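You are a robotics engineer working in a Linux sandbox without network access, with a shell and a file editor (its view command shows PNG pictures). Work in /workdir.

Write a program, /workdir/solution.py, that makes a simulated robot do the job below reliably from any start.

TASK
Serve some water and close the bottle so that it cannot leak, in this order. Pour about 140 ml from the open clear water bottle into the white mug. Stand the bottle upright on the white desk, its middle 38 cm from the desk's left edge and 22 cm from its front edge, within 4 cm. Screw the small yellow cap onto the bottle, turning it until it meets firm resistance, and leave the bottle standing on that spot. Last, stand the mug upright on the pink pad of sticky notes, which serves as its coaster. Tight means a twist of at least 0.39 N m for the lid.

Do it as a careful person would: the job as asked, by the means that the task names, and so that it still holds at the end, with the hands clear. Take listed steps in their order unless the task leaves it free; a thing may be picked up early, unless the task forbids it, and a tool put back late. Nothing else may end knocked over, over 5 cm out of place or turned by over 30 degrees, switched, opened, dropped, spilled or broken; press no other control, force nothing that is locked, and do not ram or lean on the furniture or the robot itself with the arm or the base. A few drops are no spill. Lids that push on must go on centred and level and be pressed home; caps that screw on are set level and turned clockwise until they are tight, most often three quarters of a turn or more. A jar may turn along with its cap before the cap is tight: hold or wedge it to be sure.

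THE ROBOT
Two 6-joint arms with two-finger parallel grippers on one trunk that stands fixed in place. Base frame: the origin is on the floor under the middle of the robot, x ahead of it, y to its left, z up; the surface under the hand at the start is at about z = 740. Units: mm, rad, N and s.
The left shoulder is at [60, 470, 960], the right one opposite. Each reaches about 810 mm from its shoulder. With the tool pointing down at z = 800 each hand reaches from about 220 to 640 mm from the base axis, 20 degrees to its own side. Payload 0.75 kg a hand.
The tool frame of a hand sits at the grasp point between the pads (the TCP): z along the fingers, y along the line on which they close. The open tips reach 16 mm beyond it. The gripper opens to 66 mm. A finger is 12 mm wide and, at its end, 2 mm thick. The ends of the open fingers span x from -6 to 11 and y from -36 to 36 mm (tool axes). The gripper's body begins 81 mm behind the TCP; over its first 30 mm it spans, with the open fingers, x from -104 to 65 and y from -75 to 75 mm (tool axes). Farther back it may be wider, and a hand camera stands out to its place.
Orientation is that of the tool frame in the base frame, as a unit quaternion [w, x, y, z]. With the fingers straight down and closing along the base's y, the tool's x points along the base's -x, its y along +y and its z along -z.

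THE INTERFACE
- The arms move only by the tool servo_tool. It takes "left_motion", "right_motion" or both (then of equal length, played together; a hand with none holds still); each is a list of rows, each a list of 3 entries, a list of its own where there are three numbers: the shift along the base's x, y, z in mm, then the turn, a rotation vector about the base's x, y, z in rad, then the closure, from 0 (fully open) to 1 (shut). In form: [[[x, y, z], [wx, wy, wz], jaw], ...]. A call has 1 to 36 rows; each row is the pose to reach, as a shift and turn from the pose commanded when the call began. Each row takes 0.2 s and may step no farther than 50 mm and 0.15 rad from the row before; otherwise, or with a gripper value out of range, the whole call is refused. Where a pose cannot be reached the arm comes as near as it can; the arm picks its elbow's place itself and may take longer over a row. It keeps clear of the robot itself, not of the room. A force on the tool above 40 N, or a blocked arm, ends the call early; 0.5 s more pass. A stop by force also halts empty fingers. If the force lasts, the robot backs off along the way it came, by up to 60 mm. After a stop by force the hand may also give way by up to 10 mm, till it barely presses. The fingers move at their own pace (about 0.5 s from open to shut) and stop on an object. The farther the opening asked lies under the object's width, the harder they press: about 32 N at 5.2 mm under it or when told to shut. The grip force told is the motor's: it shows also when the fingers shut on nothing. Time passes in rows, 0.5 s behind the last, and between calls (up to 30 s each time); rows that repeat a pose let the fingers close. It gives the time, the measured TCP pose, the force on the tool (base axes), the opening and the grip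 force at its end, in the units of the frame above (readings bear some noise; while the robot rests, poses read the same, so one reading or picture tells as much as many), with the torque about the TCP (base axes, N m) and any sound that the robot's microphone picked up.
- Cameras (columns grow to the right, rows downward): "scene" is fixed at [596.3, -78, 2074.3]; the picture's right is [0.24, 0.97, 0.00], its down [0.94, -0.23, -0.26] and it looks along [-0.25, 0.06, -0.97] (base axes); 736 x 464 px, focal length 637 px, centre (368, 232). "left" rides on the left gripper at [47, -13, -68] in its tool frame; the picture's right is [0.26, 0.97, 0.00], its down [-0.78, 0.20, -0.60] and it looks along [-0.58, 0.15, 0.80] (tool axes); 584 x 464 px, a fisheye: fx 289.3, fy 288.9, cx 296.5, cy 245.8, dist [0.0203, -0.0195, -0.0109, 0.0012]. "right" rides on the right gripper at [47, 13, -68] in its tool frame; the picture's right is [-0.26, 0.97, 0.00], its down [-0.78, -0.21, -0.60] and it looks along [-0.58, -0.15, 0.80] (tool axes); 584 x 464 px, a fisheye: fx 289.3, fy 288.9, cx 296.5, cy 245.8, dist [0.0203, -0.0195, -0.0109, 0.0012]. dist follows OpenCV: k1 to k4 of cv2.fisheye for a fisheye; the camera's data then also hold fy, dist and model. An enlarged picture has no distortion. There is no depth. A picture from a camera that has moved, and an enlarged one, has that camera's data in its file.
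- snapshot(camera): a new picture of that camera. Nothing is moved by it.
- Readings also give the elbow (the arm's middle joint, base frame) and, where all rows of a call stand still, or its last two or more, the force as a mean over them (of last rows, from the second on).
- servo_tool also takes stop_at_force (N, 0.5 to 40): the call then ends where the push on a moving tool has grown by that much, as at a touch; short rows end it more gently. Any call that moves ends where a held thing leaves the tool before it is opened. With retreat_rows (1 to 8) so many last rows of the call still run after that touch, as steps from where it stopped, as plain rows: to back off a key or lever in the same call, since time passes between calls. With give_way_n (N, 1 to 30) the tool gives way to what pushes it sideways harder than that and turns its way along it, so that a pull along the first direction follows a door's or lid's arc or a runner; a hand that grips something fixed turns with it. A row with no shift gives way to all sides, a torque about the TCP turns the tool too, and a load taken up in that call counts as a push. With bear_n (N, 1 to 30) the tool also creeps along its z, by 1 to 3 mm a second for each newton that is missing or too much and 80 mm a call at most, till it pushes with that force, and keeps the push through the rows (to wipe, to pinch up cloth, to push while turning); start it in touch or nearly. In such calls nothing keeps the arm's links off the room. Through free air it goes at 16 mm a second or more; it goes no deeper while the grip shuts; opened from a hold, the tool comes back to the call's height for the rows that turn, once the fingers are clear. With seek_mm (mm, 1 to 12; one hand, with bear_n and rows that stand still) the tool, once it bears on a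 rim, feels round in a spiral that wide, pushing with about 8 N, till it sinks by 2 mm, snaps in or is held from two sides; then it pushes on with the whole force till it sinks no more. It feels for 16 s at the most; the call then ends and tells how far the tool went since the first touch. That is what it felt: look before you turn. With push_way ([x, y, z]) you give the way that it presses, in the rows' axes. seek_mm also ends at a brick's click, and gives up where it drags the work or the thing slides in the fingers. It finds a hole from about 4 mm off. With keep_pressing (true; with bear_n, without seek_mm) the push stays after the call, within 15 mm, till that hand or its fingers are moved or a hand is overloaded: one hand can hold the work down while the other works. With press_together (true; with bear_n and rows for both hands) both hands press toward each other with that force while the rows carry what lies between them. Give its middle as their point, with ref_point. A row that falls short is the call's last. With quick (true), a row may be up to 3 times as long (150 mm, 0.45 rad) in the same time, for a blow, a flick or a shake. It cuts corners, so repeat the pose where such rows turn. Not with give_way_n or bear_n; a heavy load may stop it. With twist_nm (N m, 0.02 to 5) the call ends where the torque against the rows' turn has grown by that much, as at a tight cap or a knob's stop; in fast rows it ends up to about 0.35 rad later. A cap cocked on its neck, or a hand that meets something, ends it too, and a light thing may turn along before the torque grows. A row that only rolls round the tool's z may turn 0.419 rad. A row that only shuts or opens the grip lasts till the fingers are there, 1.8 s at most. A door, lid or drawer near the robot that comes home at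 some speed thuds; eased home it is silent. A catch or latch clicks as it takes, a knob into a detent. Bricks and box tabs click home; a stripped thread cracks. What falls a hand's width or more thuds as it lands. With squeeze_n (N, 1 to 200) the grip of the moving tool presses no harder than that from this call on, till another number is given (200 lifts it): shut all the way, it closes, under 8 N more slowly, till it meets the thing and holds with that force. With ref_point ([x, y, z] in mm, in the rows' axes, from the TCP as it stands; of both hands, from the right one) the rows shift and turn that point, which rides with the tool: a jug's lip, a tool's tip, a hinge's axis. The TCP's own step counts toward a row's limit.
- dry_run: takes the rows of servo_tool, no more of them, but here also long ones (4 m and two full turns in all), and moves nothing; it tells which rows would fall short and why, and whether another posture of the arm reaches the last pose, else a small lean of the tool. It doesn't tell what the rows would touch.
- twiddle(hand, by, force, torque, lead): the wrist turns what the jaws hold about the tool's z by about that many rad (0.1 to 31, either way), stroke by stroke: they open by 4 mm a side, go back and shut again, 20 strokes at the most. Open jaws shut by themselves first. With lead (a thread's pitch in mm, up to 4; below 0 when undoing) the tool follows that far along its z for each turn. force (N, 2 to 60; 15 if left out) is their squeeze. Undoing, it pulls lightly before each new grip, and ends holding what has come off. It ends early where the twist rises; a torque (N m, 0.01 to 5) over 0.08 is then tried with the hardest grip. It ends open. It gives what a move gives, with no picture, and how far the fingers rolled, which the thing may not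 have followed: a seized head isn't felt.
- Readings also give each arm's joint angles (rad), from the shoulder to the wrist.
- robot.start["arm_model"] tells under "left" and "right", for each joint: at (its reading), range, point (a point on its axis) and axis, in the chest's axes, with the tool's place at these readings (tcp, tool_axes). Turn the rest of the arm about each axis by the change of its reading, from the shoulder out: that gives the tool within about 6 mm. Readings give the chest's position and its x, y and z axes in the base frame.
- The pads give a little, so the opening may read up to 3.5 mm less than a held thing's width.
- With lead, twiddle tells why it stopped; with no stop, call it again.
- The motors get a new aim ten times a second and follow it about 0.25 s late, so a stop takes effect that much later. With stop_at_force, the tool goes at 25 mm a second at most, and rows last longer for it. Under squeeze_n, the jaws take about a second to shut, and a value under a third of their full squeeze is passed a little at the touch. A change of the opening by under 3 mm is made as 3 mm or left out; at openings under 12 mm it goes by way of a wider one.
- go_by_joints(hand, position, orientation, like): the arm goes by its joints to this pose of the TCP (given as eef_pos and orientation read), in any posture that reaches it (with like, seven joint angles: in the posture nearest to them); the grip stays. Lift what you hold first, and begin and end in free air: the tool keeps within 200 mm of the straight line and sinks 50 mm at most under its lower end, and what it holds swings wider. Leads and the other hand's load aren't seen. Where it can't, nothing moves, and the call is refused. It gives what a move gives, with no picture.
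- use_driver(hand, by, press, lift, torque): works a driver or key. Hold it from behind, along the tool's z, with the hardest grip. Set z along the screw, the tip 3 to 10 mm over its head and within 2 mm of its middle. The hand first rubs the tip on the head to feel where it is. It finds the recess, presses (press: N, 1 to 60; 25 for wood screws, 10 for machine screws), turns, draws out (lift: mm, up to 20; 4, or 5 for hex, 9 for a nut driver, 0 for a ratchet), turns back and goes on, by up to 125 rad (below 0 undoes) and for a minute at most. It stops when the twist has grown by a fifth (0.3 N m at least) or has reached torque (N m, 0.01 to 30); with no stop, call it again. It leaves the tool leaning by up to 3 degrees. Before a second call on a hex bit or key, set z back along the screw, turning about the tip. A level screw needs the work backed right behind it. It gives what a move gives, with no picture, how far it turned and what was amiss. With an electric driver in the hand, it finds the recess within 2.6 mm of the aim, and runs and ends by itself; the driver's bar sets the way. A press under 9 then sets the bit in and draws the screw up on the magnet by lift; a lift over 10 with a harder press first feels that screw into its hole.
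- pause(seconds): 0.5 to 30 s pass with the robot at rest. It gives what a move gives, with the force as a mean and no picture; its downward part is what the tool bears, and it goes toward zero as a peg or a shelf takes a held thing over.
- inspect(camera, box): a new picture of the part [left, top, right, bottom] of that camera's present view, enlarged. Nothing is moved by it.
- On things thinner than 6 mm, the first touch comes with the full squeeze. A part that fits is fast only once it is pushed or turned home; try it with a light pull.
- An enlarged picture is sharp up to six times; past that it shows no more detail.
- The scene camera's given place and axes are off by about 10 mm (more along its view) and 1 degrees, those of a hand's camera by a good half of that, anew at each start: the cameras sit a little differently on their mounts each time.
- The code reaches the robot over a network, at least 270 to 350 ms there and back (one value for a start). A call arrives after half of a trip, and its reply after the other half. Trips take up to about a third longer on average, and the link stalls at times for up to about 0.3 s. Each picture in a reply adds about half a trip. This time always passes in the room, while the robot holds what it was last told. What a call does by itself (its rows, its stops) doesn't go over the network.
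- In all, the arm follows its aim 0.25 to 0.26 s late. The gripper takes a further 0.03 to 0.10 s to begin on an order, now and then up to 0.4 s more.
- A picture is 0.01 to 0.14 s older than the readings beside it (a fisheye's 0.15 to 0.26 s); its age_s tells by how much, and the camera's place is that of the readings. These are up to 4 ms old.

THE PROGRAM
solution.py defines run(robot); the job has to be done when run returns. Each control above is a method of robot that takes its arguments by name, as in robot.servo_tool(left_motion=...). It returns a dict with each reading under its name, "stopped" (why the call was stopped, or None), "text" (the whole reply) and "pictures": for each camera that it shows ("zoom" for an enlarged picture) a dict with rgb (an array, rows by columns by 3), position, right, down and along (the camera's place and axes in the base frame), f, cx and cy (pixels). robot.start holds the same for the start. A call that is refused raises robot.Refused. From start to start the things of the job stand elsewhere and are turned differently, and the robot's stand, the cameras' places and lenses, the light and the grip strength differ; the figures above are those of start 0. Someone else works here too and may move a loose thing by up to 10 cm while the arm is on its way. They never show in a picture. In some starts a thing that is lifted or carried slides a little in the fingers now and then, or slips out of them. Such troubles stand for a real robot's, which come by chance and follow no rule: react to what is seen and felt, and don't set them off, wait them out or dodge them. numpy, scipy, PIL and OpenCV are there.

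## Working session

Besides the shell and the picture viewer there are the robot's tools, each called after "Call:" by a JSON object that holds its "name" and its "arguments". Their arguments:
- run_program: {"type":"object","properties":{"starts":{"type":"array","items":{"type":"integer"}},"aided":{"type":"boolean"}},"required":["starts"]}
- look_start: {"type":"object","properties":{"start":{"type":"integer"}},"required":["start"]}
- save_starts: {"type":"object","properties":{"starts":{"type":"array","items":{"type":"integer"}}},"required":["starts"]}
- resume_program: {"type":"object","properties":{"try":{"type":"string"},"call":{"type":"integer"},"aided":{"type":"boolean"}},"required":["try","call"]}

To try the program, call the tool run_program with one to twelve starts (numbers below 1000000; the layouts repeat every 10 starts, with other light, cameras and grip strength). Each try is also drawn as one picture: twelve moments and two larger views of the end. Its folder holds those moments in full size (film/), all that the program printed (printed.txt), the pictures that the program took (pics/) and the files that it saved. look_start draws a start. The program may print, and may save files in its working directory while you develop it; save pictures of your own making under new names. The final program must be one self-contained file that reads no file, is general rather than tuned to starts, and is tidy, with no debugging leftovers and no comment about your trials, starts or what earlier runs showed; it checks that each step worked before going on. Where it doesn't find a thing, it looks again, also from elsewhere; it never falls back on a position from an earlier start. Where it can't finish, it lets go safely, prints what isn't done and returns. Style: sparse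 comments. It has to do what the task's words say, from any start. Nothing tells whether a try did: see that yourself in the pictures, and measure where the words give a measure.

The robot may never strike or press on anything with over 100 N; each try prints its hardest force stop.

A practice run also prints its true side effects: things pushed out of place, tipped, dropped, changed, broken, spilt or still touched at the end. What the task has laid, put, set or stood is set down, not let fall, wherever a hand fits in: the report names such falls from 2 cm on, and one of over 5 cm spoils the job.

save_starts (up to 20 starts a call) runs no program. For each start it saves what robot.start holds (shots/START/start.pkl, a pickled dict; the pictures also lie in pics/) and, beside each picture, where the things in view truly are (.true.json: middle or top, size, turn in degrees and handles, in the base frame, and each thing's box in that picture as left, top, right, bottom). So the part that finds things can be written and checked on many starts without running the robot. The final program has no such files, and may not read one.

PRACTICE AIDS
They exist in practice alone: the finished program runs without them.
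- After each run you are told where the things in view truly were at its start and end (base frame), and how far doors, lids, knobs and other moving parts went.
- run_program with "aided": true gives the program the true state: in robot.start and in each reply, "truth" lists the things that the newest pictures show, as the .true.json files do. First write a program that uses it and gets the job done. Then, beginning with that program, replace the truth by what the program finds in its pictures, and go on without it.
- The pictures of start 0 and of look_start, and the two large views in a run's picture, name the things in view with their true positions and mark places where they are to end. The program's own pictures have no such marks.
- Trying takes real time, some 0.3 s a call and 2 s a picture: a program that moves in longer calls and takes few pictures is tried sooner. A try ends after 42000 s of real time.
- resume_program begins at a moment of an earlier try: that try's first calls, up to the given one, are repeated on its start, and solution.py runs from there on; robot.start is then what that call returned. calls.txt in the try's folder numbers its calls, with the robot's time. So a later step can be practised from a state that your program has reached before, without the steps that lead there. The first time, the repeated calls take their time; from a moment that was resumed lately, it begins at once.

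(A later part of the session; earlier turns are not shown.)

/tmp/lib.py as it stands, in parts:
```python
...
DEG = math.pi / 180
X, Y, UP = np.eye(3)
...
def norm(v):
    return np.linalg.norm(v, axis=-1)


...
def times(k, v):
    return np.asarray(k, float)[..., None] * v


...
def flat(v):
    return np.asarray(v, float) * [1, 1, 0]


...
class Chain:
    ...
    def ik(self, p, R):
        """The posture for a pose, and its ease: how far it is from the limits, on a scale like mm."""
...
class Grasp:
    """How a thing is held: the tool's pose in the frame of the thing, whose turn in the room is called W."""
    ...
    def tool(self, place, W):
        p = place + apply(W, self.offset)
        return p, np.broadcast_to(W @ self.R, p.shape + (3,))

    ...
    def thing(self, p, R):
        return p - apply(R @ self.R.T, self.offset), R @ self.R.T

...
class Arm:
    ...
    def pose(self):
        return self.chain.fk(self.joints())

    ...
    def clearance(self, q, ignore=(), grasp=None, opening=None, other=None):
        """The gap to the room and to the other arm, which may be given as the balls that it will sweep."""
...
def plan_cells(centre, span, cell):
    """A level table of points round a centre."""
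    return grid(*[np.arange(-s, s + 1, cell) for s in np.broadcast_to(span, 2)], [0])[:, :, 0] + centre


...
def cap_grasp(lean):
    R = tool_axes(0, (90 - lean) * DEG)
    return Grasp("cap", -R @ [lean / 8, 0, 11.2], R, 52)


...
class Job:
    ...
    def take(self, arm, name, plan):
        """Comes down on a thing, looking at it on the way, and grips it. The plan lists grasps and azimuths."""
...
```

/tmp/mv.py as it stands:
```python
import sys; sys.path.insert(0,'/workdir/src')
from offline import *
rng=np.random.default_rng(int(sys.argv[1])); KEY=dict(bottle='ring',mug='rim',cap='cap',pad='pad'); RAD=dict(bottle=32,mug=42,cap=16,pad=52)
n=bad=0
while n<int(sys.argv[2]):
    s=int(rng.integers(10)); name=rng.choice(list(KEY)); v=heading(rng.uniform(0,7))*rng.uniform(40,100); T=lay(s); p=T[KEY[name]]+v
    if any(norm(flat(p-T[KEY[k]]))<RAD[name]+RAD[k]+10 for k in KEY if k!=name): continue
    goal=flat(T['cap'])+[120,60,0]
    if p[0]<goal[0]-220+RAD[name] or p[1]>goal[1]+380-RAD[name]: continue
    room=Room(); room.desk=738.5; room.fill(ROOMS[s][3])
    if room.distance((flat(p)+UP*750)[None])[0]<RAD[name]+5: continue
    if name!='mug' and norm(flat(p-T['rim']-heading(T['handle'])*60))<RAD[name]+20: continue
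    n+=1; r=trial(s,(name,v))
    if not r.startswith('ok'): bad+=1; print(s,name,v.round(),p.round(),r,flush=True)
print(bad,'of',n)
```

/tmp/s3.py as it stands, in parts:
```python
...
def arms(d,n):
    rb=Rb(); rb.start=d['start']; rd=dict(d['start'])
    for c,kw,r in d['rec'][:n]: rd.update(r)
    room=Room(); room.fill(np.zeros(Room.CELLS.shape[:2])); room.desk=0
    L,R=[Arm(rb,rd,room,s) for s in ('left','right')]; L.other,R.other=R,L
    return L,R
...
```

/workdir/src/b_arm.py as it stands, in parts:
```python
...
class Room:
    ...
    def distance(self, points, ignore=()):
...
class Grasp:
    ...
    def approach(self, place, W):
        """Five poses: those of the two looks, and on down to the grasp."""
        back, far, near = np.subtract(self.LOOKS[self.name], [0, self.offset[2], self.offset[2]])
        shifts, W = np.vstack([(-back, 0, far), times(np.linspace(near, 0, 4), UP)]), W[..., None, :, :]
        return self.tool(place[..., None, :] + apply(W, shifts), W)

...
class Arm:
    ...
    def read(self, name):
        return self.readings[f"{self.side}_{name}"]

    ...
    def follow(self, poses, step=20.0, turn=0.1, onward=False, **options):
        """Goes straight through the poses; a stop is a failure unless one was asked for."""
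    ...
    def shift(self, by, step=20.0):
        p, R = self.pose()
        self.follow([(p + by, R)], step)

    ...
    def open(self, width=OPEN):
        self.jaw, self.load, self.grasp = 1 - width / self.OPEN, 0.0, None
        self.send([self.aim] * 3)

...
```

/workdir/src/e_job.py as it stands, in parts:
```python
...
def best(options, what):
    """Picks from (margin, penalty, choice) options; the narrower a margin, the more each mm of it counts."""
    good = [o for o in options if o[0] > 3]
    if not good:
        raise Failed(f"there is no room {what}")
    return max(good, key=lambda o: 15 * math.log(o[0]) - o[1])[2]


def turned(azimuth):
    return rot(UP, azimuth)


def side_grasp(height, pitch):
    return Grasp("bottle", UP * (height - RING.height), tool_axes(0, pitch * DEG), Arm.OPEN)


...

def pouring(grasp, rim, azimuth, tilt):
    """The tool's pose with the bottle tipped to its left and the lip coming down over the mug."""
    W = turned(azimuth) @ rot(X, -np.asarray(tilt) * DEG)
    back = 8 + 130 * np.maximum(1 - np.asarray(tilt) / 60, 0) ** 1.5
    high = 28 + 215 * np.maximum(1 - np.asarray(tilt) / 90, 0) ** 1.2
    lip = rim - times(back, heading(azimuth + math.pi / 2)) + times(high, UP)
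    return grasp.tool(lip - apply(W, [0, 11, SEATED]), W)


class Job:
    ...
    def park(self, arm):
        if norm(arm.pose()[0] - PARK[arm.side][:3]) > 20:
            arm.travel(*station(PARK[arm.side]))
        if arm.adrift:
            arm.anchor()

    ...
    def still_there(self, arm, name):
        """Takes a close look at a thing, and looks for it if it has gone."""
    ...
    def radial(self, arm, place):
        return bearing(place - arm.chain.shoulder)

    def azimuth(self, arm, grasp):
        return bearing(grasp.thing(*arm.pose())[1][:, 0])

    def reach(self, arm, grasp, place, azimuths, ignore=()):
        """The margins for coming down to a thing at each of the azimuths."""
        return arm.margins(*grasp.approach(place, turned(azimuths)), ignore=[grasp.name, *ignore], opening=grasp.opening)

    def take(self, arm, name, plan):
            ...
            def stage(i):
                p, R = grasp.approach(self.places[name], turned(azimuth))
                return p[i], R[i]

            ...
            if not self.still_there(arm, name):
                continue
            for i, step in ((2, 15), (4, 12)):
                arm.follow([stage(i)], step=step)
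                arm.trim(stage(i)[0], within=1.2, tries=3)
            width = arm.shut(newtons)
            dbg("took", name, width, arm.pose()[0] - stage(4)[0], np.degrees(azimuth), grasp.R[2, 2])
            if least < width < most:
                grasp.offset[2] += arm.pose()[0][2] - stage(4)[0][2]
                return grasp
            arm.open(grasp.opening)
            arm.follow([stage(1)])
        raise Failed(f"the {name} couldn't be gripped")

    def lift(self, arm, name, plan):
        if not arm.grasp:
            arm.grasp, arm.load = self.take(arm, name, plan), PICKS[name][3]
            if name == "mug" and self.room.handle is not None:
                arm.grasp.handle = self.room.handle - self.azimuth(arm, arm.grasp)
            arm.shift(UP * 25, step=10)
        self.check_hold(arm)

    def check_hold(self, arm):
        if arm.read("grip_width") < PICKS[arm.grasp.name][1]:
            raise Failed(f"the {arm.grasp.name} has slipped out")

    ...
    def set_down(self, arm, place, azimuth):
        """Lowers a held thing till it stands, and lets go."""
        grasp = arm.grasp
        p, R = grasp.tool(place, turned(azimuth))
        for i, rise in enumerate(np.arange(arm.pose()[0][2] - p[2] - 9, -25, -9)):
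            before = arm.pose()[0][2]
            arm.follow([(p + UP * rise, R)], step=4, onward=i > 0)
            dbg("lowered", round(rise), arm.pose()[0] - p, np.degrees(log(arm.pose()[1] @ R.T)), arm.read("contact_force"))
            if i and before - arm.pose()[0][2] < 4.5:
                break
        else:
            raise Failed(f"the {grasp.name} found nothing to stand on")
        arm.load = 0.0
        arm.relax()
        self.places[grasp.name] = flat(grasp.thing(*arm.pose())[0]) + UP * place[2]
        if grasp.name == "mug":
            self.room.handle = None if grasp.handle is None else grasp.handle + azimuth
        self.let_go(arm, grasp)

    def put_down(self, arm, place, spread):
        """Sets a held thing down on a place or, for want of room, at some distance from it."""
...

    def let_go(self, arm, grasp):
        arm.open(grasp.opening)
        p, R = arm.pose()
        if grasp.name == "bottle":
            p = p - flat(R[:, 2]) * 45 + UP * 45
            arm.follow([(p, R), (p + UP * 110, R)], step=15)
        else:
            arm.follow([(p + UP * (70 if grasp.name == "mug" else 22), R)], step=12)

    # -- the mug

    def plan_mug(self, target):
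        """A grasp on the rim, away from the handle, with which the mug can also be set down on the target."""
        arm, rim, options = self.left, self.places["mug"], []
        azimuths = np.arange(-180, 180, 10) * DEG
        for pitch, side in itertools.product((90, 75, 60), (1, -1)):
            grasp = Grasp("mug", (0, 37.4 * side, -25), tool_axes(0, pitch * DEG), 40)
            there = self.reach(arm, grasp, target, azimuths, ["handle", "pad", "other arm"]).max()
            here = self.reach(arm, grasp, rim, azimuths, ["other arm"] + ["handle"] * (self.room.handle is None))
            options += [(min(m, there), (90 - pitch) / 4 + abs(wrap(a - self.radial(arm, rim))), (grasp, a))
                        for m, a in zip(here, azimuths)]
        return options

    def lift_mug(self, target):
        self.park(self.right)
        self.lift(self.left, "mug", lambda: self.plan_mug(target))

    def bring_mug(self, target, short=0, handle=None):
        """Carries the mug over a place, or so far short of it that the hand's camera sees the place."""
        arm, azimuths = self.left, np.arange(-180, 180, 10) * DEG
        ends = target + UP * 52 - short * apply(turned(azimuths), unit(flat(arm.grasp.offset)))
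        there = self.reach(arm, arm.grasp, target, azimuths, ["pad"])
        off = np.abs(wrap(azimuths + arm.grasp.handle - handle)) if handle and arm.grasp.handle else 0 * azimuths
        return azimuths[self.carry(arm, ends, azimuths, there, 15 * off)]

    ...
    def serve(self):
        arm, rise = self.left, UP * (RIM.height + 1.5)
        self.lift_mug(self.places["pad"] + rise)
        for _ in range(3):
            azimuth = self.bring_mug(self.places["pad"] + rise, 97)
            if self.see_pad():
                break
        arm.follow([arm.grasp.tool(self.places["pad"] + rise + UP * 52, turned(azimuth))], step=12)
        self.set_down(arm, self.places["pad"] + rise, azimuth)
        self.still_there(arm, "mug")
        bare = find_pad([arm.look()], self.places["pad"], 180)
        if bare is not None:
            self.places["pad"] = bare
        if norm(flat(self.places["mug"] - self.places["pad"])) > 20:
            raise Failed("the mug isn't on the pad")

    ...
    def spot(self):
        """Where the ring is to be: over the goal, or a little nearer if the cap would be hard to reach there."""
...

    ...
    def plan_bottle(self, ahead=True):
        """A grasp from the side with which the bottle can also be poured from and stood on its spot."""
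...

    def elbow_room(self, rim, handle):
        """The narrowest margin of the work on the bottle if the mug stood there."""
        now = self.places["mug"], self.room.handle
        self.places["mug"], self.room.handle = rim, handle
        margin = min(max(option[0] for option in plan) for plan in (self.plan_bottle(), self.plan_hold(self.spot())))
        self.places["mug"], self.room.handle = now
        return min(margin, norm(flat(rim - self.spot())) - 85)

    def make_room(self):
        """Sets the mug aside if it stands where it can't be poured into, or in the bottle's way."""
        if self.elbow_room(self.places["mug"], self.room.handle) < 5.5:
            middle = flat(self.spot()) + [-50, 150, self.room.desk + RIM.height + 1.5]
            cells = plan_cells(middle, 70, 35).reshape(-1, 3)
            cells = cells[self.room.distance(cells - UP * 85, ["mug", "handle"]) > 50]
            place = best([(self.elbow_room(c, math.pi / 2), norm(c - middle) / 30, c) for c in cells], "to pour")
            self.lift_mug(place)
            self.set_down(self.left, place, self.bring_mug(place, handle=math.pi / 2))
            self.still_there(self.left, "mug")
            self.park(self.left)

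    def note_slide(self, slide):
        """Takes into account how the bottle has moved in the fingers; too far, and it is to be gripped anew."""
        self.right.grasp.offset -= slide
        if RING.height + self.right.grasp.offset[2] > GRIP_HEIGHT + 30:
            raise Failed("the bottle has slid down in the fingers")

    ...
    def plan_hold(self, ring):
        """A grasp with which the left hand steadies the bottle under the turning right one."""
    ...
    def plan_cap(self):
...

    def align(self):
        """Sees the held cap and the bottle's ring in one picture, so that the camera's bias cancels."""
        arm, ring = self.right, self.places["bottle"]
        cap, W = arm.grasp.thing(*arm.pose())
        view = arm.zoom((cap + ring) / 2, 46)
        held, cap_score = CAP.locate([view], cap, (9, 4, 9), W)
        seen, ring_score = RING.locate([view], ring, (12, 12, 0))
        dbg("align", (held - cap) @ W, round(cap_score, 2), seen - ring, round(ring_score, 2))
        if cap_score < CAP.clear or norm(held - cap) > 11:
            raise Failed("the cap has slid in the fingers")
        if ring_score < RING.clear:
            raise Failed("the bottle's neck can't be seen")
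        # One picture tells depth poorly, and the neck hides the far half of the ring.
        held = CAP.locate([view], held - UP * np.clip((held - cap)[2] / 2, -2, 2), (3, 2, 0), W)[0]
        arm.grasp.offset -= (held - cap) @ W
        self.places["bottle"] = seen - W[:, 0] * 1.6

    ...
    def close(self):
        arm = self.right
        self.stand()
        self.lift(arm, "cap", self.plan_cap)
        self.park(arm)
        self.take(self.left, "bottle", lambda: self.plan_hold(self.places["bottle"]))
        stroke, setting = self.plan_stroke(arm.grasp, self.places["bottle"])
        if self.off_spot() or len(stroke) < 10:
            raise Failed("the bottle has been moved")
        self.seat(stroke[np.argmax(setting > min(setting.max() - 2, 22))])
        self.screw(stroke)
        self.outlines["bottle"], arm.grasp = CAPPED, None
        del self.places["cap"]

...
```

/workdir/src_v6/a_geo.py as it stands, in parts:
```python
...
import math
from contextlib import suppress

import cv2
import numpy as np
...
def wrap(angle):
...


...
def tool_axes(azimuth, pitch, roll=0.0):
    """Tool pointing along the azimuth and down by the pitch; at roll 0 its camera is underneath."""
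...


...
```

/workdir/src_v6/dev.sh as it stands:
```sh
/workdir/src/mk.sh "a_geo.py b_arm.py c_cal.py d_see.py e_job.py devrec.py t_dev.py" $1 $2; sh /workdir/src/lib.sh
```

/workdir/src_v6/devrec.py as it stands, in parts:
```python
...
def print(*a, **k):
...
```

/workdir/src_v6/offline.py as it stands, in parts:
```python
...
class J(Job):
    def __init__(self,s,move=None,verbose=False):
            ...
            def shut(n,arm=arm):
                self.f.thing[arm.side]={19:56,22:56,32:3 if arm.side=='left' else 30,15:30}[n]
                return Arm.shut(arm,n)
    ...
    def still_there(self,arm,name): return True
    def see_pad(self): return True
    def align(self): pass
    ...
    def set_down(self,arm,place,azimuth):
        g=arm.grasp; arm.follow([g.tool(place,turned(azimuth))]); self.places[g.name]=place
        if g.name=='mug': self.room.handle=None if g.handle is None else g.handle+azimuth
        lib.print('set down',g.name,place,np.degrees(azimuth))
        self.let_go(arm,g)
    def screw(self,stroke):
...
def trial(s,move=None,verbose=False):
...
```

```bash
cd /workdir; python3 - <<'EOF'
p='src/e_job.py'; s=open(p).read()
def rep(a,b,n=1):
    global s
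    assert s.count(a)==n,(a,s.count(a)); s=s.replace(a,b)
rep('''def turned(azimuth):''','''def widest(options):
    return max(option[0] for option in options)


def turned(azimuth):''')
rep('''            arm.shift(UP * 25, step=10)
        self.check_hold(arm)
''','''            if name == "cap":
                p, R = arm.grasp.approach(self.places[name], turned(self.azimuth(arm, arm.grasp)))
                arm.follow([(p[0], R[0])], step=15)
            else:
                arm.shift(UP * 25, step=10)
        self.check_hold(arm)
''')
rep('''    # -- the mug
''','''    def margin_if(self, name, place, *plans):
        """The narrowest margin of the plans if a thing stood at another place; the mug with its handle to the left."""
        now = self.places[name], self.room.handle
        self.places[name], self.room.handle = place, math.pi / 2 if name == "mug" else now[1]
        margin = min(widest(plan()) for plan in plans)
        self.places[name], self.room.handle = now
        return margin

    def better_place(self, name, offset, *plans):
        """A free place for a thing, near an offset from the bottle's spot, that leaves room for the plans."""
        middle = flat(self.goal) + [*offset, self.room.desk + self.outlines[name].height + 1.5]
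        cells = plan_cells(middle, 70, 35).reshape(-1, 3)
        free = self.room.distance(flat(cells) + UP * (self.room.desk + 10), [name] + ["handle"] * (name == "mug")) > 50
        cells = cells[free & (norm(flat(cells - self.spot())) > 90)]
        return best([(self.margin_if(name, c, *plans), norm(c - middle) / 30, c) for c in cells], f"for the {name}")

    def fetch(self, name, place, grasps):
        """Moves a thing that can't be taken as its job needs, with whichever hand and grasp has room."""
        azimuths = np.arange(-180, 180, 10) * DEG

        def plan(arm):
            options = []
            for rank, grasp in enumerate(grasps()):
                there = self.reach(arm, grasp, place, azimuths).max()
                here = self.reach(arm, grasp, self.places[name], azimuths)
                options += [(min(m, there), rank, (grasp, a)) for m, a in zip(here, azimuths)]
            return options

        arm = max(self.arms[::-1], key=lambda a: widest(plan(a)))
        self.lift(arm, name, lambda: plan(arm))
        self.put_down(arm, place, 20)
        self.still_there(arm, name)
        self.park(arm)

    # -- the mug
''')
a=s.index('    def elbow_room('); b=s.index('    def note_slide(')
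s=s[:a]+'''    def make_room(self):
        """Sets the bottle and the mug elsewhere if they stand where they can't be worked with."""
        if self.margin_if("mug", self.spot() + Y * 600, lambda: self.plan_bottle(False)) < 5.5:
            self.fetch("bottle", self.better_place("bottle", (90, 0), lambda: self.plan_bottle(False)),
                       lambda: [side_grasp(height, pitch) for height in (105, 80, 122) for pitch in (20, 35, 8)])
        plans = self.plan_bottle, lambda: self.plan_hold(self.spot())
        if min(widest(plan()) for plan in plans) < 5.5 or norm(flat(self.places["mug"] - self.spot())) < 90:
            place = self.better_place("mug", (-50, 140), *plans)
            self.lift_mug(place)
            self.set_down(self.left, place, self.bring_mug(place, handle=math.pi / 2))
            self.still_there(self.left, "mug")
            self.park(self.left)
        if norm(flat(self.places["cap"] - self.spot())) < 70:
            self.free_cap()

'''+s[b:]
rep('''    def align(self):''','''    def free_cap(self):
        now, self.places["bottle"] = self.places["bottle"], self.spot()
        try:
            place = self.better_place("cap", (-130, -40), self.plan_cap)
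        finally:
            self.places["bottle"] = now
        self.fetch("cap", place, lambda: map(cap_grasp, (0, 15, -15, 28, -28, 40)))

    def align(self):''')
rep('''        self.lift(arm, "cap", self.plan_cap)
''','''        if widest(self.plan_cap()) < 4:
            self.park(arm)
            self.free_cap()
        self.lift(arm, "cap", self.plan_cap)
''')
open(p,'w').write(s)
p='src/b_arm.py'; s=open(p).read()
rep('''        shifts, W = np.vstack([(-back, 0, far), times(np.linspace(near, 0, 4), UP)]), W[..., None, :, :]
''','''        way = -self.R[:, 2] if self.name == "cap" else UP
        shifts, W = np.vstack([far * way - back * X, times(np.linspace(near, 0, 4), way)]), W[..., None, :, :]
''')
open(p,'w').write(s)
EOF
sh src/dev.sh; cd src; python3 offline.py 0 1 2 3 4 5 6 7 8 9;  (python3 /tmp/mv.py 1 120 > /tmp/mv1.txt 2>&1 &) ; python3 /tmp/mv.py 2 120; sleep 20; cat /tmp/mv1.txt
```

```text
0 ok lean 0 stroke 330 robot 255s calls 103 cpu 1.7
1 ok lean 0 stroke 330 robot 250s calls 103 cpu 1.5
2 ok lean 0 stroke 330 robot 256s calls 104 cpu 1.5
3 ok lean 0 stroke 330 robot 248s calls 103 cpu 1.5
4 ok lean 10 stroke 190 robot 249s calls 110 cpu 1.4
5 ok lean 0 stroke 330 robot 248s calls 103 cpu 1.4
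6 ok lean 0 stroke 330 robot 280s calls 114 cpu 2.8
7 ok lean 0 stroke 330 robot 250s calls 103 cpu 1.5
8 ok lean 18 stroke 130 robot 277s calls 118 cpu 1.3
9 ok lean 10 stroke 200 robot 281s calls 119 cpu 2.3
5 cap [-49. -78.  -0.] [ 251. -218.  746.] close: there is no room to take the cap
1 cap [48. 24.  0.] [ 348. -116.  746.] close: the cap couldn't be gripped
4 cap [ 46. -20.   0.] [ 346. -110.  746.] close: the cap couldn't be gripped
7 pad [63. 17.  0.] [561. 241. 750.] serve: there is no room to carry the mug
1 cap [-37. -82.  -0.] [ 263. -222.  746.] close: there is no room to take the cap
5 of 120
1 cap [39. 49.  0.] [339. -91. 746.] close: the cap couldn't be gripped
2 cap [ 77. -33.   0.] [ 377. -223.  746.] close: there is no room to take the cap
9 cap [ 41. -41.   0.] [ 391. -181.  746.] close: there is no room to take the cap
4 cap [43. 87.  0.] [343.  -3. 746.] close: the cap couldn't be gripped
3 pad [79. 15.  0.] [527. 168. 750.] serve: there is no room to carry the mug
0 cap [ 55. -27.   0.] [ 355. -167.  746.] close: there is no room to take the cap
4 cap [42. -9.  0.] [342. -99. 746.] close: the cap couldn't be gripped
4 cap [39.  8.  0.] [339. -82. 746.] close: the cap couldn't be gripped
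8 of 120
```

```bash
cd /workdir/src; python3 - <<'EOF'
s=open('offline.py').read()
s=s.replace("self.f.thing[arm.side]={19:56,22:56,32:3 if arm.side=='left' else 30,15:30}[n]","self.f.thing[arm.side]={19:56,22:56,32:3 if self.taking=='mug' else 30}[n]")
s=s.replace("    def see_pad(self)","    def take(self,arm,name,plan):\n        self.taking=name; g=Job.take(self,arm,name,plan); lib.print('take',arm.side,name); return g\n    def see_pad(self)")
open('offline.py','w').write(s)
EOF
cat > /tmp/d1.py <<'EOF'
import sys; sys.path.insert(0,'/workdir/src')
from offline import *
for s,v in ((5,(-49,-78)),(2,(77,-33)),(9,(41,-41)),(0,(55,-27)),(1,(-37,-82))):
    j=J(s,('cap',np.r_[v,0])); j.places['bottle']=j.spot(); print(s,j.places['cap'],'spot',j.spot())
    az=np.arange(-180,180,10)*DEG
    for arm in j.arms:
        for lean in (0,15,-15,28,-28,40,50):
            g=cap_grasp(lean); p,R=g.approach(j.places['cap'],turned(az)); q,e=arm.chain.ik(p,R); c=arm.clearance(q,ignore=['cap'],opening=52)
            m=np.minimum(e.min(-1),c.min(-1)); i=m.argmax()
            print('  ',arm.side,lean,int(az[i]/DEG),e[i].round(),c[i].round())
c,a,b,H=ROOMS[0]; print(H[20:50:2,35:65:2].round().astype(int))
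EOF
python3 /tmp/d1.py; python3 -c "
from offline import *
print(trial(7,('pad',np.r_[63,17,0]),True))" 2>&1 | tail -12
```

```text
5 [ 251.  -218.   746.5] spot [414.74 -85.7  938.4 ]
   left 0 -180 [-129. -116. -115. -114. -114.] [40.  4.  3.  3. -7.]
   left 15 -70 [-38. -50. -53. -57. -62.] [ 36. -12. -14. -13. -25.]
   left -15 110 [-38. -50. -53. -57. -62.] [ 39. -12. -14. -15. -25.]
   left 28 -90 [ 34.  -4. -23. -26. -28.] [ 45.   8.  -5. -17. -21.]
   left -28 90 [ 34.  -4. -23. -26. -28.] [ 47.   8.  -5. -17. -21.]
   left 40 -90 [36. 20. 12.  3. -7.] [ 35.  -8. -15. -16. -16.]
   left 50 -100 [41. 19. 12.  4. -5.] [33.  5.  1. -1. -4.]
   right 0 -40 [96. 57. 51. 44. 38.] [62. 14. 10.  6. -3.]
   right 15 -100 [22. 21. 20. 20. 19.] [ 58.   9.   3.  -8. -12.]
   right -15 80 [94. 90. 86. 82. 76.] [ 59.   7.   3.  -8. -12.]
   right 28 -100 [16. 14. 13. 13. 12.] [48. 15.  3. -4. -9.]
   right -28 80 [63. 71. 69. 67. 64.] [48. 15.  3. -4. -9.]
   right 40 -110 [ 4.  1.  1.  0. -0.] [12. 19. 10.  1. -4.]
   right 50 -100 [ 4. 10.  9.  9.  8.] [33.  5.  1. -1. -4.]
2 [ 377.  -223.   746.5] spot [ 420.  -130.   938.4]
   left 0 -180 [-176. -164. -163. -162. -162.] [ 34.  -1.  -8.  -8. -10.]
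   left 15 -70 [ -85.  -98. -101. -105. -110.] [ 22.  -3.  -3.  -3. -13.]
   left -15 110 [ -85.  -98. -101. -105. -110.] [ 22.  -3.  -3.  -3. -13.]
   left 28 -70 [ -6. -43. -51. -59. -67.] [  0. -25. -25. -25. -24.]
   left -28 110 [ -6. -43. -51. -59. -67.] [ -0. -25. -25. -25. -24.]
   left 40 -59 [ 39.  -8. -28. -30. -33.] [ 28. -18. -24. -24. -25.]
   left 50 -40 [ 38.  -8. -25. -35. -37.] [14. 24. 18. 11.  5.]
   right 0 -119 [28. 28. 28. 28. 28.] [ 31.   4.  -1.  -5. -10.]
   right 15 -80 [80. 73. 70. 66. 63.] [-10. -14. -10.  -6.  -2.]
   right -15 100 [86. 73. 70. 66. 63.] [-10. -14. -10.  -6.  -1.]
   right 28 -29 [99. 69. 65. 61. 57.] [ 56.  11.  -2. -10. -14.]
   right -28 150 [99. 69. 65. 61. 57.] [ 53.   6.  -2. -10. -14.]
   right 40 -40 [84. 69. 66. 63. 59.] [52. 16.  8. -0. -7.]
   right 50 -40 [69. 58. 56. 53. 50.] [14. 24. 18.  8. -6.]
9 [ 391.  -181.   746.5] spot [453.34 -95.85 938.4 ]
   left 0 -180 [-145. -132. -131. -131. -130.] [44. 22. 21. 21. 21.]
   left 15 -59 [-53. -66. -69. -73. -78.] [32.  2.  1.  1.  1.]
   left -15 119 [-53. -66. -69. -73. -78.] [32.  2.  1.  1.  1.]
   left 28 -59 [ 25. -20. -23. -27. -35.] [ 32. -12. -12. -13. -13.]
   left -28 119 [ -6. -20. -23. -27. -35.] [ 30. -12. -12. -13. -13.]
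   left 40 -59 [ 26.  15.   7.  -4. -18.] [ 48.   2.  -5. -12. -16.]
   left 50 -50 [11. 12. 12.  4. -6.] [46. 29. 22. 15.  3.]
   right 0 -100 [62. 62. 62. 62. 62.] [33.  7. -2. -4. -6.]
   right 15 -50 [87. 70. 67. 63. 59.] [ 24. -10. -11. -11. -11.]
   right -15 130 [87. 70. 67. 63. 59.] [ 24. -10. -11. -11. -11.]
   right 28 -40 [84. 68. 64. 61. 57.] [60. 15.  9.  4. -1.]
   right -28 140 [84. 68. 64. 61. 57.] [57. 15.  9.  3. -4.]
   right 40 -40 [71. 58. 55. 52. 49.] [61. 32. 22. 10. -0.]
   right 50 -50 [42. 39. 38. 36. 35.] [46. 29. 22. 15.  3.]
0 [ 355.  -167.   746.5] spot [414.74 -85.7  938.4 ]
   left 0 -180 [-117. -104. -103. -102. -102.] [23.  2.  2.  2.  2.]
   left 15 -70 [-26. -38. -41. -45. -50.] [  9. -19. -27. -26. -26.]
   left -15 110 [-26. -38. -41. -45. -50.] [  9. -19. -27. -26. -26.]
   left 28 -29 [ 16. -20. -23. -26. -28.] [70. 26. 22. 17. 12.]
   left -28 150 [ 16. -20. -23. -26. -28.] [66. -1. -1.  3.  8.]
   left 40 -40 [52. 20. 12.  4. -5.] [42. 29. 23. 17.  8.]
   left 50 -50 [15. 12. 12. 13.  8.] [16. 26. 19. 13.  3.]
   right 0 -130 [-8. -8. -8. -8. -8.] [30.  3.  0. -6. -6.]
   right 15 -29 [101.  75.  70.  65.  61.] [43.  3. -1. -4. -9.]
   right -15 150 [101.  75.  70.  65.  61.] [43.  3. -1. -4. -9.]
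   right 28 -29 [94. 75. 71. 67. 63.] [70. 23. 14.  7.  2.]
   right -28 150 [94. 75. 71. 67. 63.] [66. -0.  2.  7.  2.]
   right 40 -40 [70. 59. 56. 53. 50.] [42. 29. 23. 17.  8.]
   right 50 -40 [54. 48. 46. 44. 42.] [ 4. 21. 27. 18. 10.]
1 [ 263.  -222.   746.5] spot [414.74 -85.7  938.4 ]
   left 0 -180 [-136. -123. -122. -121. -121.] [46. 12. 11.  7. -7.]
   left 15 -70 [-44. -57. -60. -64. -69.] [ 40.  -4.  -4. -13. -25.]
   left -15 110 [-44. -57. -60. -64. -69.] [ 43.  -4.  -4. -13. -25.]
   left 28 -80 [ 33.  -8. -23. -26. -28.] [ 45.   8.  -5. -16. -18.]
   left -28 100 [  5.  -8. -23. -26. -28.] [ 48.   8.  -5. -16. -18.]
   left 40 -90 [ 39.  16.   8.  -2. -14.] [45.  1. -4. -4. -4.]
   left 50 -90 [18. 17. 15.  7. -3.] [31. -4. -4. -4. -4.]
   right 0 -50 [97. 58. 52. 45. 39.] [55.  3. -3. -4. -8.]
   right 15 -40 [104.  67.  61.  55.  49.] [48.  4. -1. -5. -8.]
   right -15 100 [100.  88.  82.  76.  70.] [ 59.   9.   0.  -6. -10.]
   right 28 -90 [31. 27. 26. 25. 24.] [54. 13.  2. -3. -5.]
   right -28 90 [67. 73. 70. 68. 65.] [54. 13.  2. -3. -5.]
   right 40 -100 [17. 13. 13. 12. 11.] [24. 17. 12.  4. -3.]
   right 50 -100 [ 4. 13. 12. 11. 10.] [21. 17. 13.  5. -1.]
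[[  0   0   0   0   0   0   0   0   0   0   0   0   0   0   0]
 [  0   0   0   0   0   0   0   0   0   0   0   0   0   0   0]
 [  0   0   0   0   0   0   0   0   0   0   0   0   0   0   0]
 [ 26  42  60  42   0   0   0   0   0   0   0   0   0   0   0]
 [ 68  76  85  94  94  85   0   0   0   0   0   0   0   0   0]
 [ 76  94 102 102 110 110  51   0   0   0   0   0   0   0   0]
 [ 85  94 102 110 110 110 110   0   0   0   0   0   0   0   0]
 [ 85 102 110 110 119 128 110  26   0   0   0   0   0   0   0]
 [ 94 102 110 119 128 128 128  51   0   0   0   0   0   0   0]
 [ 85 102 110 119 128 128 102  17   0   0   0   0   0   0   0]
 [ 76  85 102 110 119 102  51  17   0   0   0   0   0   0   0]
 [ 51  68  76  76  60  60  26  17   0   0   0   0   0   0   0]
 [ 26  26  34  51  51  26  17   8   0   0   0   0   0   0   0]
 [ 26  26  26  26  34  26  17  17   0   0   0   0   0   0   0]
 [ 26  26  26  34  51  60  26  17   0   0   0   0   0   0   0]]
take left bottle
pressed [-0.   -0.   -2.86] [-0.2, 0.9, -0.3]
turn 60 0.05 None [0.   0.   0.25] [0.03, 0.05, -0.01] 56
turn 120 0.05 None [ 0.  0. -0.] [0.03, 0.05, -0.01] 56
turn 180 0.05 None [-0.  0.  0.] [0.03, 0.05, -0.01] 56
turn 240 0.05 None [-0.  0.  0.] [0.03, 0.05, -0.01] 56
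turn 300 0.05 None [-0.  0.  0.] [0.03, 0.05, -0.01] 56
turn 325 0.55 None [0.   0.   0.33] [0.03, 0.05, -0.01] 56
turn 329 1.4 None [0.   0.   0.47] [0.03, 0.05, -0.01] 56
took mug 3 [-0.  0.  0.] -170.0 -1.0
take left mug
serve: there is no room to carry the mug
```

```bash
cd /workdir; python3 - <<'EOF'
p='src/e_job.py'; s=open(p).read()
def rep(a,b,n=1):
    global s
    assert s.count(a)==n,(a,s.count(a)); s=s.replace(a,b)
rep('''        there = self.reach(arm, arm.grasp, target, azimuths, ["pad"])
''','''        there = np.maximum(self.reach(arm, arm.grasp, target, azimuths, ["pad"]), 4 if short else 0)
''')
rep('''            azimuth = self.bring_mug(self.places["pad"] + rise, 97)
            if self.see_pad():
                break
        arm.follow([arm.grasp.tool(self.places["pad"] + rise + UP * 52, turned(azimuth))], step=12)
        self.set_down(arm, self.places["pad"] + rise, azimuth)
''','''            self.bring_mug(self.places["pad"] + rise, 97)
            if self.see_pad():
                break
        self.set_down(arm, self.places["pad"] + rise, self.bring_mug(self.places["pad"] + rise))
''')
open(p,'w').write(s)
EOF
sh src/dev.sh; cd src; python3 offline.py 0 1 2 3 4 5 6 7 8 9;  (python3 /tmp/mv.py 3 170 > /tmp/mv1.txt 2>&1 &) ; python3 /tmp/mv.py 4 170; sleep 30; cat /tmp/mv1.txt
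```

```text
0 ok lean 0 stroke 330 robot 255s calls 103 cpu 1.7
1 ok lean 0 stroke 330 robot 251s calls 103 cpu 1.6
2 ok lean 0 stroke 330 robot 257s calls 104 cpu 1.6
3 ok lean 0 stroke 330 robot 249s calls 103 cpu 1.5
4 ok lean 10 stroke 190 robot 250s calls 110 cpu 1.4
5 ok lean 0 stroke 330 robot 249s calls 103 cpu 1.4
6 ok lean 0 stroke 330 robot 280s calls 114 cpu 2.9
7 ok lean 0 stroke 330 robot 251s calls 103 cpu 1.5
8 ok lean 18 stroke 130 robot 277s calls 118 cpu 1.4
9 ok lean 10 stroke 200 robot 282s calls 119 cpu 2.4
2 cap [69.  2.  0.] [ 369. -188.  746.] close: there is no room to take the cap
5 cap [48. 23.  0.] [ 348. -117.  746.] close: the left hand finds no clear way to [ 290.  340. 1130.]
5 cap [-49. -83.  -0.] [ 251. -223.  746.] close: there is no room to take the cap
2 cap [63. 13.  0.] [ 363. -177.  746.] close: there is no room to take the cap
2 cap [ 74. -32.   0.] [ 374. -222.  746.] close: there is no room to take the cap
8 bottle [56. 21.  0.] [667.  -2. 938.] pour: there is no room to take the bottle
8 cap [ 65. -17.   0.] [ 415. -107.  746.] close: there is no room to take the cap
6 cap [-45. -67.  -0.] [ 255. -257.  746.] close: there is no room to take the cap
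3 cap [-64. -45.  -0.] [ 236. -235.  746.] close: there is no room to take the cap
2 cap [ 89. -26.   0.] [ 389. -216.  746.] close: there is no room to take the cap
10 of 170
2 mug [ 38. -74.   0.] [ 415. -107.  833.] pour: there is no room to take the mug
0 cap [ 56. -34.   0.] [ 356. -174.  746.] close: there is no room to take the cap
5 cap [-35. -80.  -0.] [ 265. -220.  746.] close: there is no room to take the cap
7 cap [-51. -64.  -0.] [ 249. -204.  746.] close: there is no room to take the cap
4 of 170
```

```bash
cd /workdir; python3 - <<'EOF'
p='src/e_job.py'; s=open(p).read()
def rep(a,b,n=1):
    global s
    assert s.count(a)==n,(a,s.count(a)); s=s.replace(a,b)
rep('''def pouring(grasp''','''def rim_grasps():
    return [Grasp("mug", (0, 37.4 * side, -25), tool_axes(0, pitch * DEG), 40) for pitch in (90, 75, 60) for side in (1, -1)]


def pouring(grasp''')
rep('''        for pitch, side in itertools.product((90, 75, 60), (1, -1)):
            grasp = Grasp("mug", (0, 37.4 * side, -25), tool_axes(0, pitch * DEG), 40)
''','''        for rank, grasp in enumerate(rim_grasps()):
''')
rep('(90 - pitch) / 4 + abs(wrap(a - self.radial(arm, rim)))','rank // 2 * 3.75 + abs(wrap(a - self.radial(arm, rim)))')
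rep('''        self.park(self.right)
        self.lift(self.left, "mug", lambda: self.plan_mug(target))
''','''        plan = partial(self.plan_mug, target)
        self.park(self.right)
        if widest(plan()) < 4:
            self.fetch("mug", self.better_place("mug", (-50, 140), plan), rim_grasps())
        self.lift(self.left, "mug", plan)
''')
rep('for rank, grasp in enumerate(grasps()):','for rank, grasp in enumerate(grasps):')
rep('''                       lambda: [side_grasp(height''','''                       [side_grasp(height''')
rep('lambda: map(cap_grasp, (0, 15, -15, 28, -28, 40))','[cap_grasp(lean) for lean in (0, 15, -15, 28, -28, 40)]')
rep('''                grasp.offset[2] += arm.pose()[0][2] - stage(4)[0][2]
                return grasp
''','''                return Grasp(name, grasp.offset + UP * (arm.pose()[0] - stage(4)[0]), grasp.R, grasp.opening)
''')
rep('''            if name == "cap":
                p, R = arm.grasp.approach(self.places[name], turned(self.azimuth(arm, arm.grasp)))
                arm.follow([(p[0], R[0])], step=15)
            else:
                arm.shift(UP * 25, step=10)
''','''            if name == "cap":
                self.back_out(arm, arm.grasp)
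            else:
                arm.shift(UP * 25, step=10)
''')
a=s.index('    def let_go('); b=s.index('    def margin_if(')
s=s[:a]+'''    def back_out(self, arm, grasp):
        """Takes the hand away from a thing's place, the way that it comes to it."""
        p, R = arm.pose()
        if grasp.name == "bottle":
            p = p - flat(R[:, 2]) * 45 + UP * 45
            arm.follow([(p, R), (p + UP * 110, R)], step=15)
        else:
            arm.shift(UP * 70 if grasp.name == "mug" else -R[:, 2] * 140, step=13)

'''+s[b:]
rep('''        self.let_go(arm, grasp)
''','''        arm.open(grasp.opening)
        self.back_out(arm, grasp)
''')
open(p,'w').write(s)
p='src/a_geo.py'; s=open(p).read()
rep('from contextlib import suppress\n','from contextlib import suppress\nfrom functools import partial\n')
open(p,'w').write(s)
p='src/offline.py'; s=open(p).read()
rep('self.let_go(arm,g)','arm.open(g.opening); self.back_out(arm,g)')
open(p,'w').write(s)
EOF
sh src/dev.sh; cd src; python3 offline.py 0 1 2 3 4 5 6 7 8 9;  (python3 /tmp/mv.py 3 170 > /tmp/mv1.txt 2>&1 &) ; python3 /tmp/mv.py 5 170; sleep 30; cat /tmp/mv1.txt
```

```text
0 ok lean 0 stroke 330 robot 256s calls 103 cpu 1.8
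1 ok lean 0 stroke 330 robot 251s calls 103 cpu 1.4
2 ok lean 0 stroke 330 robot 257s calls 104 cpu 1.5
3 ok lean 0 stroke 330 robot 249s calls 103 cpu 1.6
4 ok lean 10 stroke 190 robot 250s calls 110 cpu 1.4
5 ok lean 0 stroke 330 robot 249s calls 103 cpu 1.5
6 ok lean 0 stroke 330 robot 281s calls 114 cpu 2.8
7 ok lean 0 stroke 330 robot 251s calls 103 cpu 1.6
8 ok lean 18 stroke 130 robot 278s calls 118 cpu 1.4
9 ok lean 10 stroke 200 robot 282s calls 119 cpu 2.5
6 cap [-48. -50.  -0.] [ 252. -240.  746.] close: there is no room to take the cap
0 cap [-57. -78.  -0.] [ 243. -218.  746.] close: there is no room to take the cap
2 cap [-56. -44.  -0.] [ 244. -234.  746.] close: there is no room to take the cap
3 of 170
0 cap [ 56. -34.   0.] [ 356. -174.  746.] close: there is no room to take the cap
5 cap [-35. -80.  -0.] [ 265. -220.  746.] close: there is no room to take the cap
7 cap [-51. -64.  -0.] [ 249. -204.  746.] close: there is no room to take the cap
3 of 170
```

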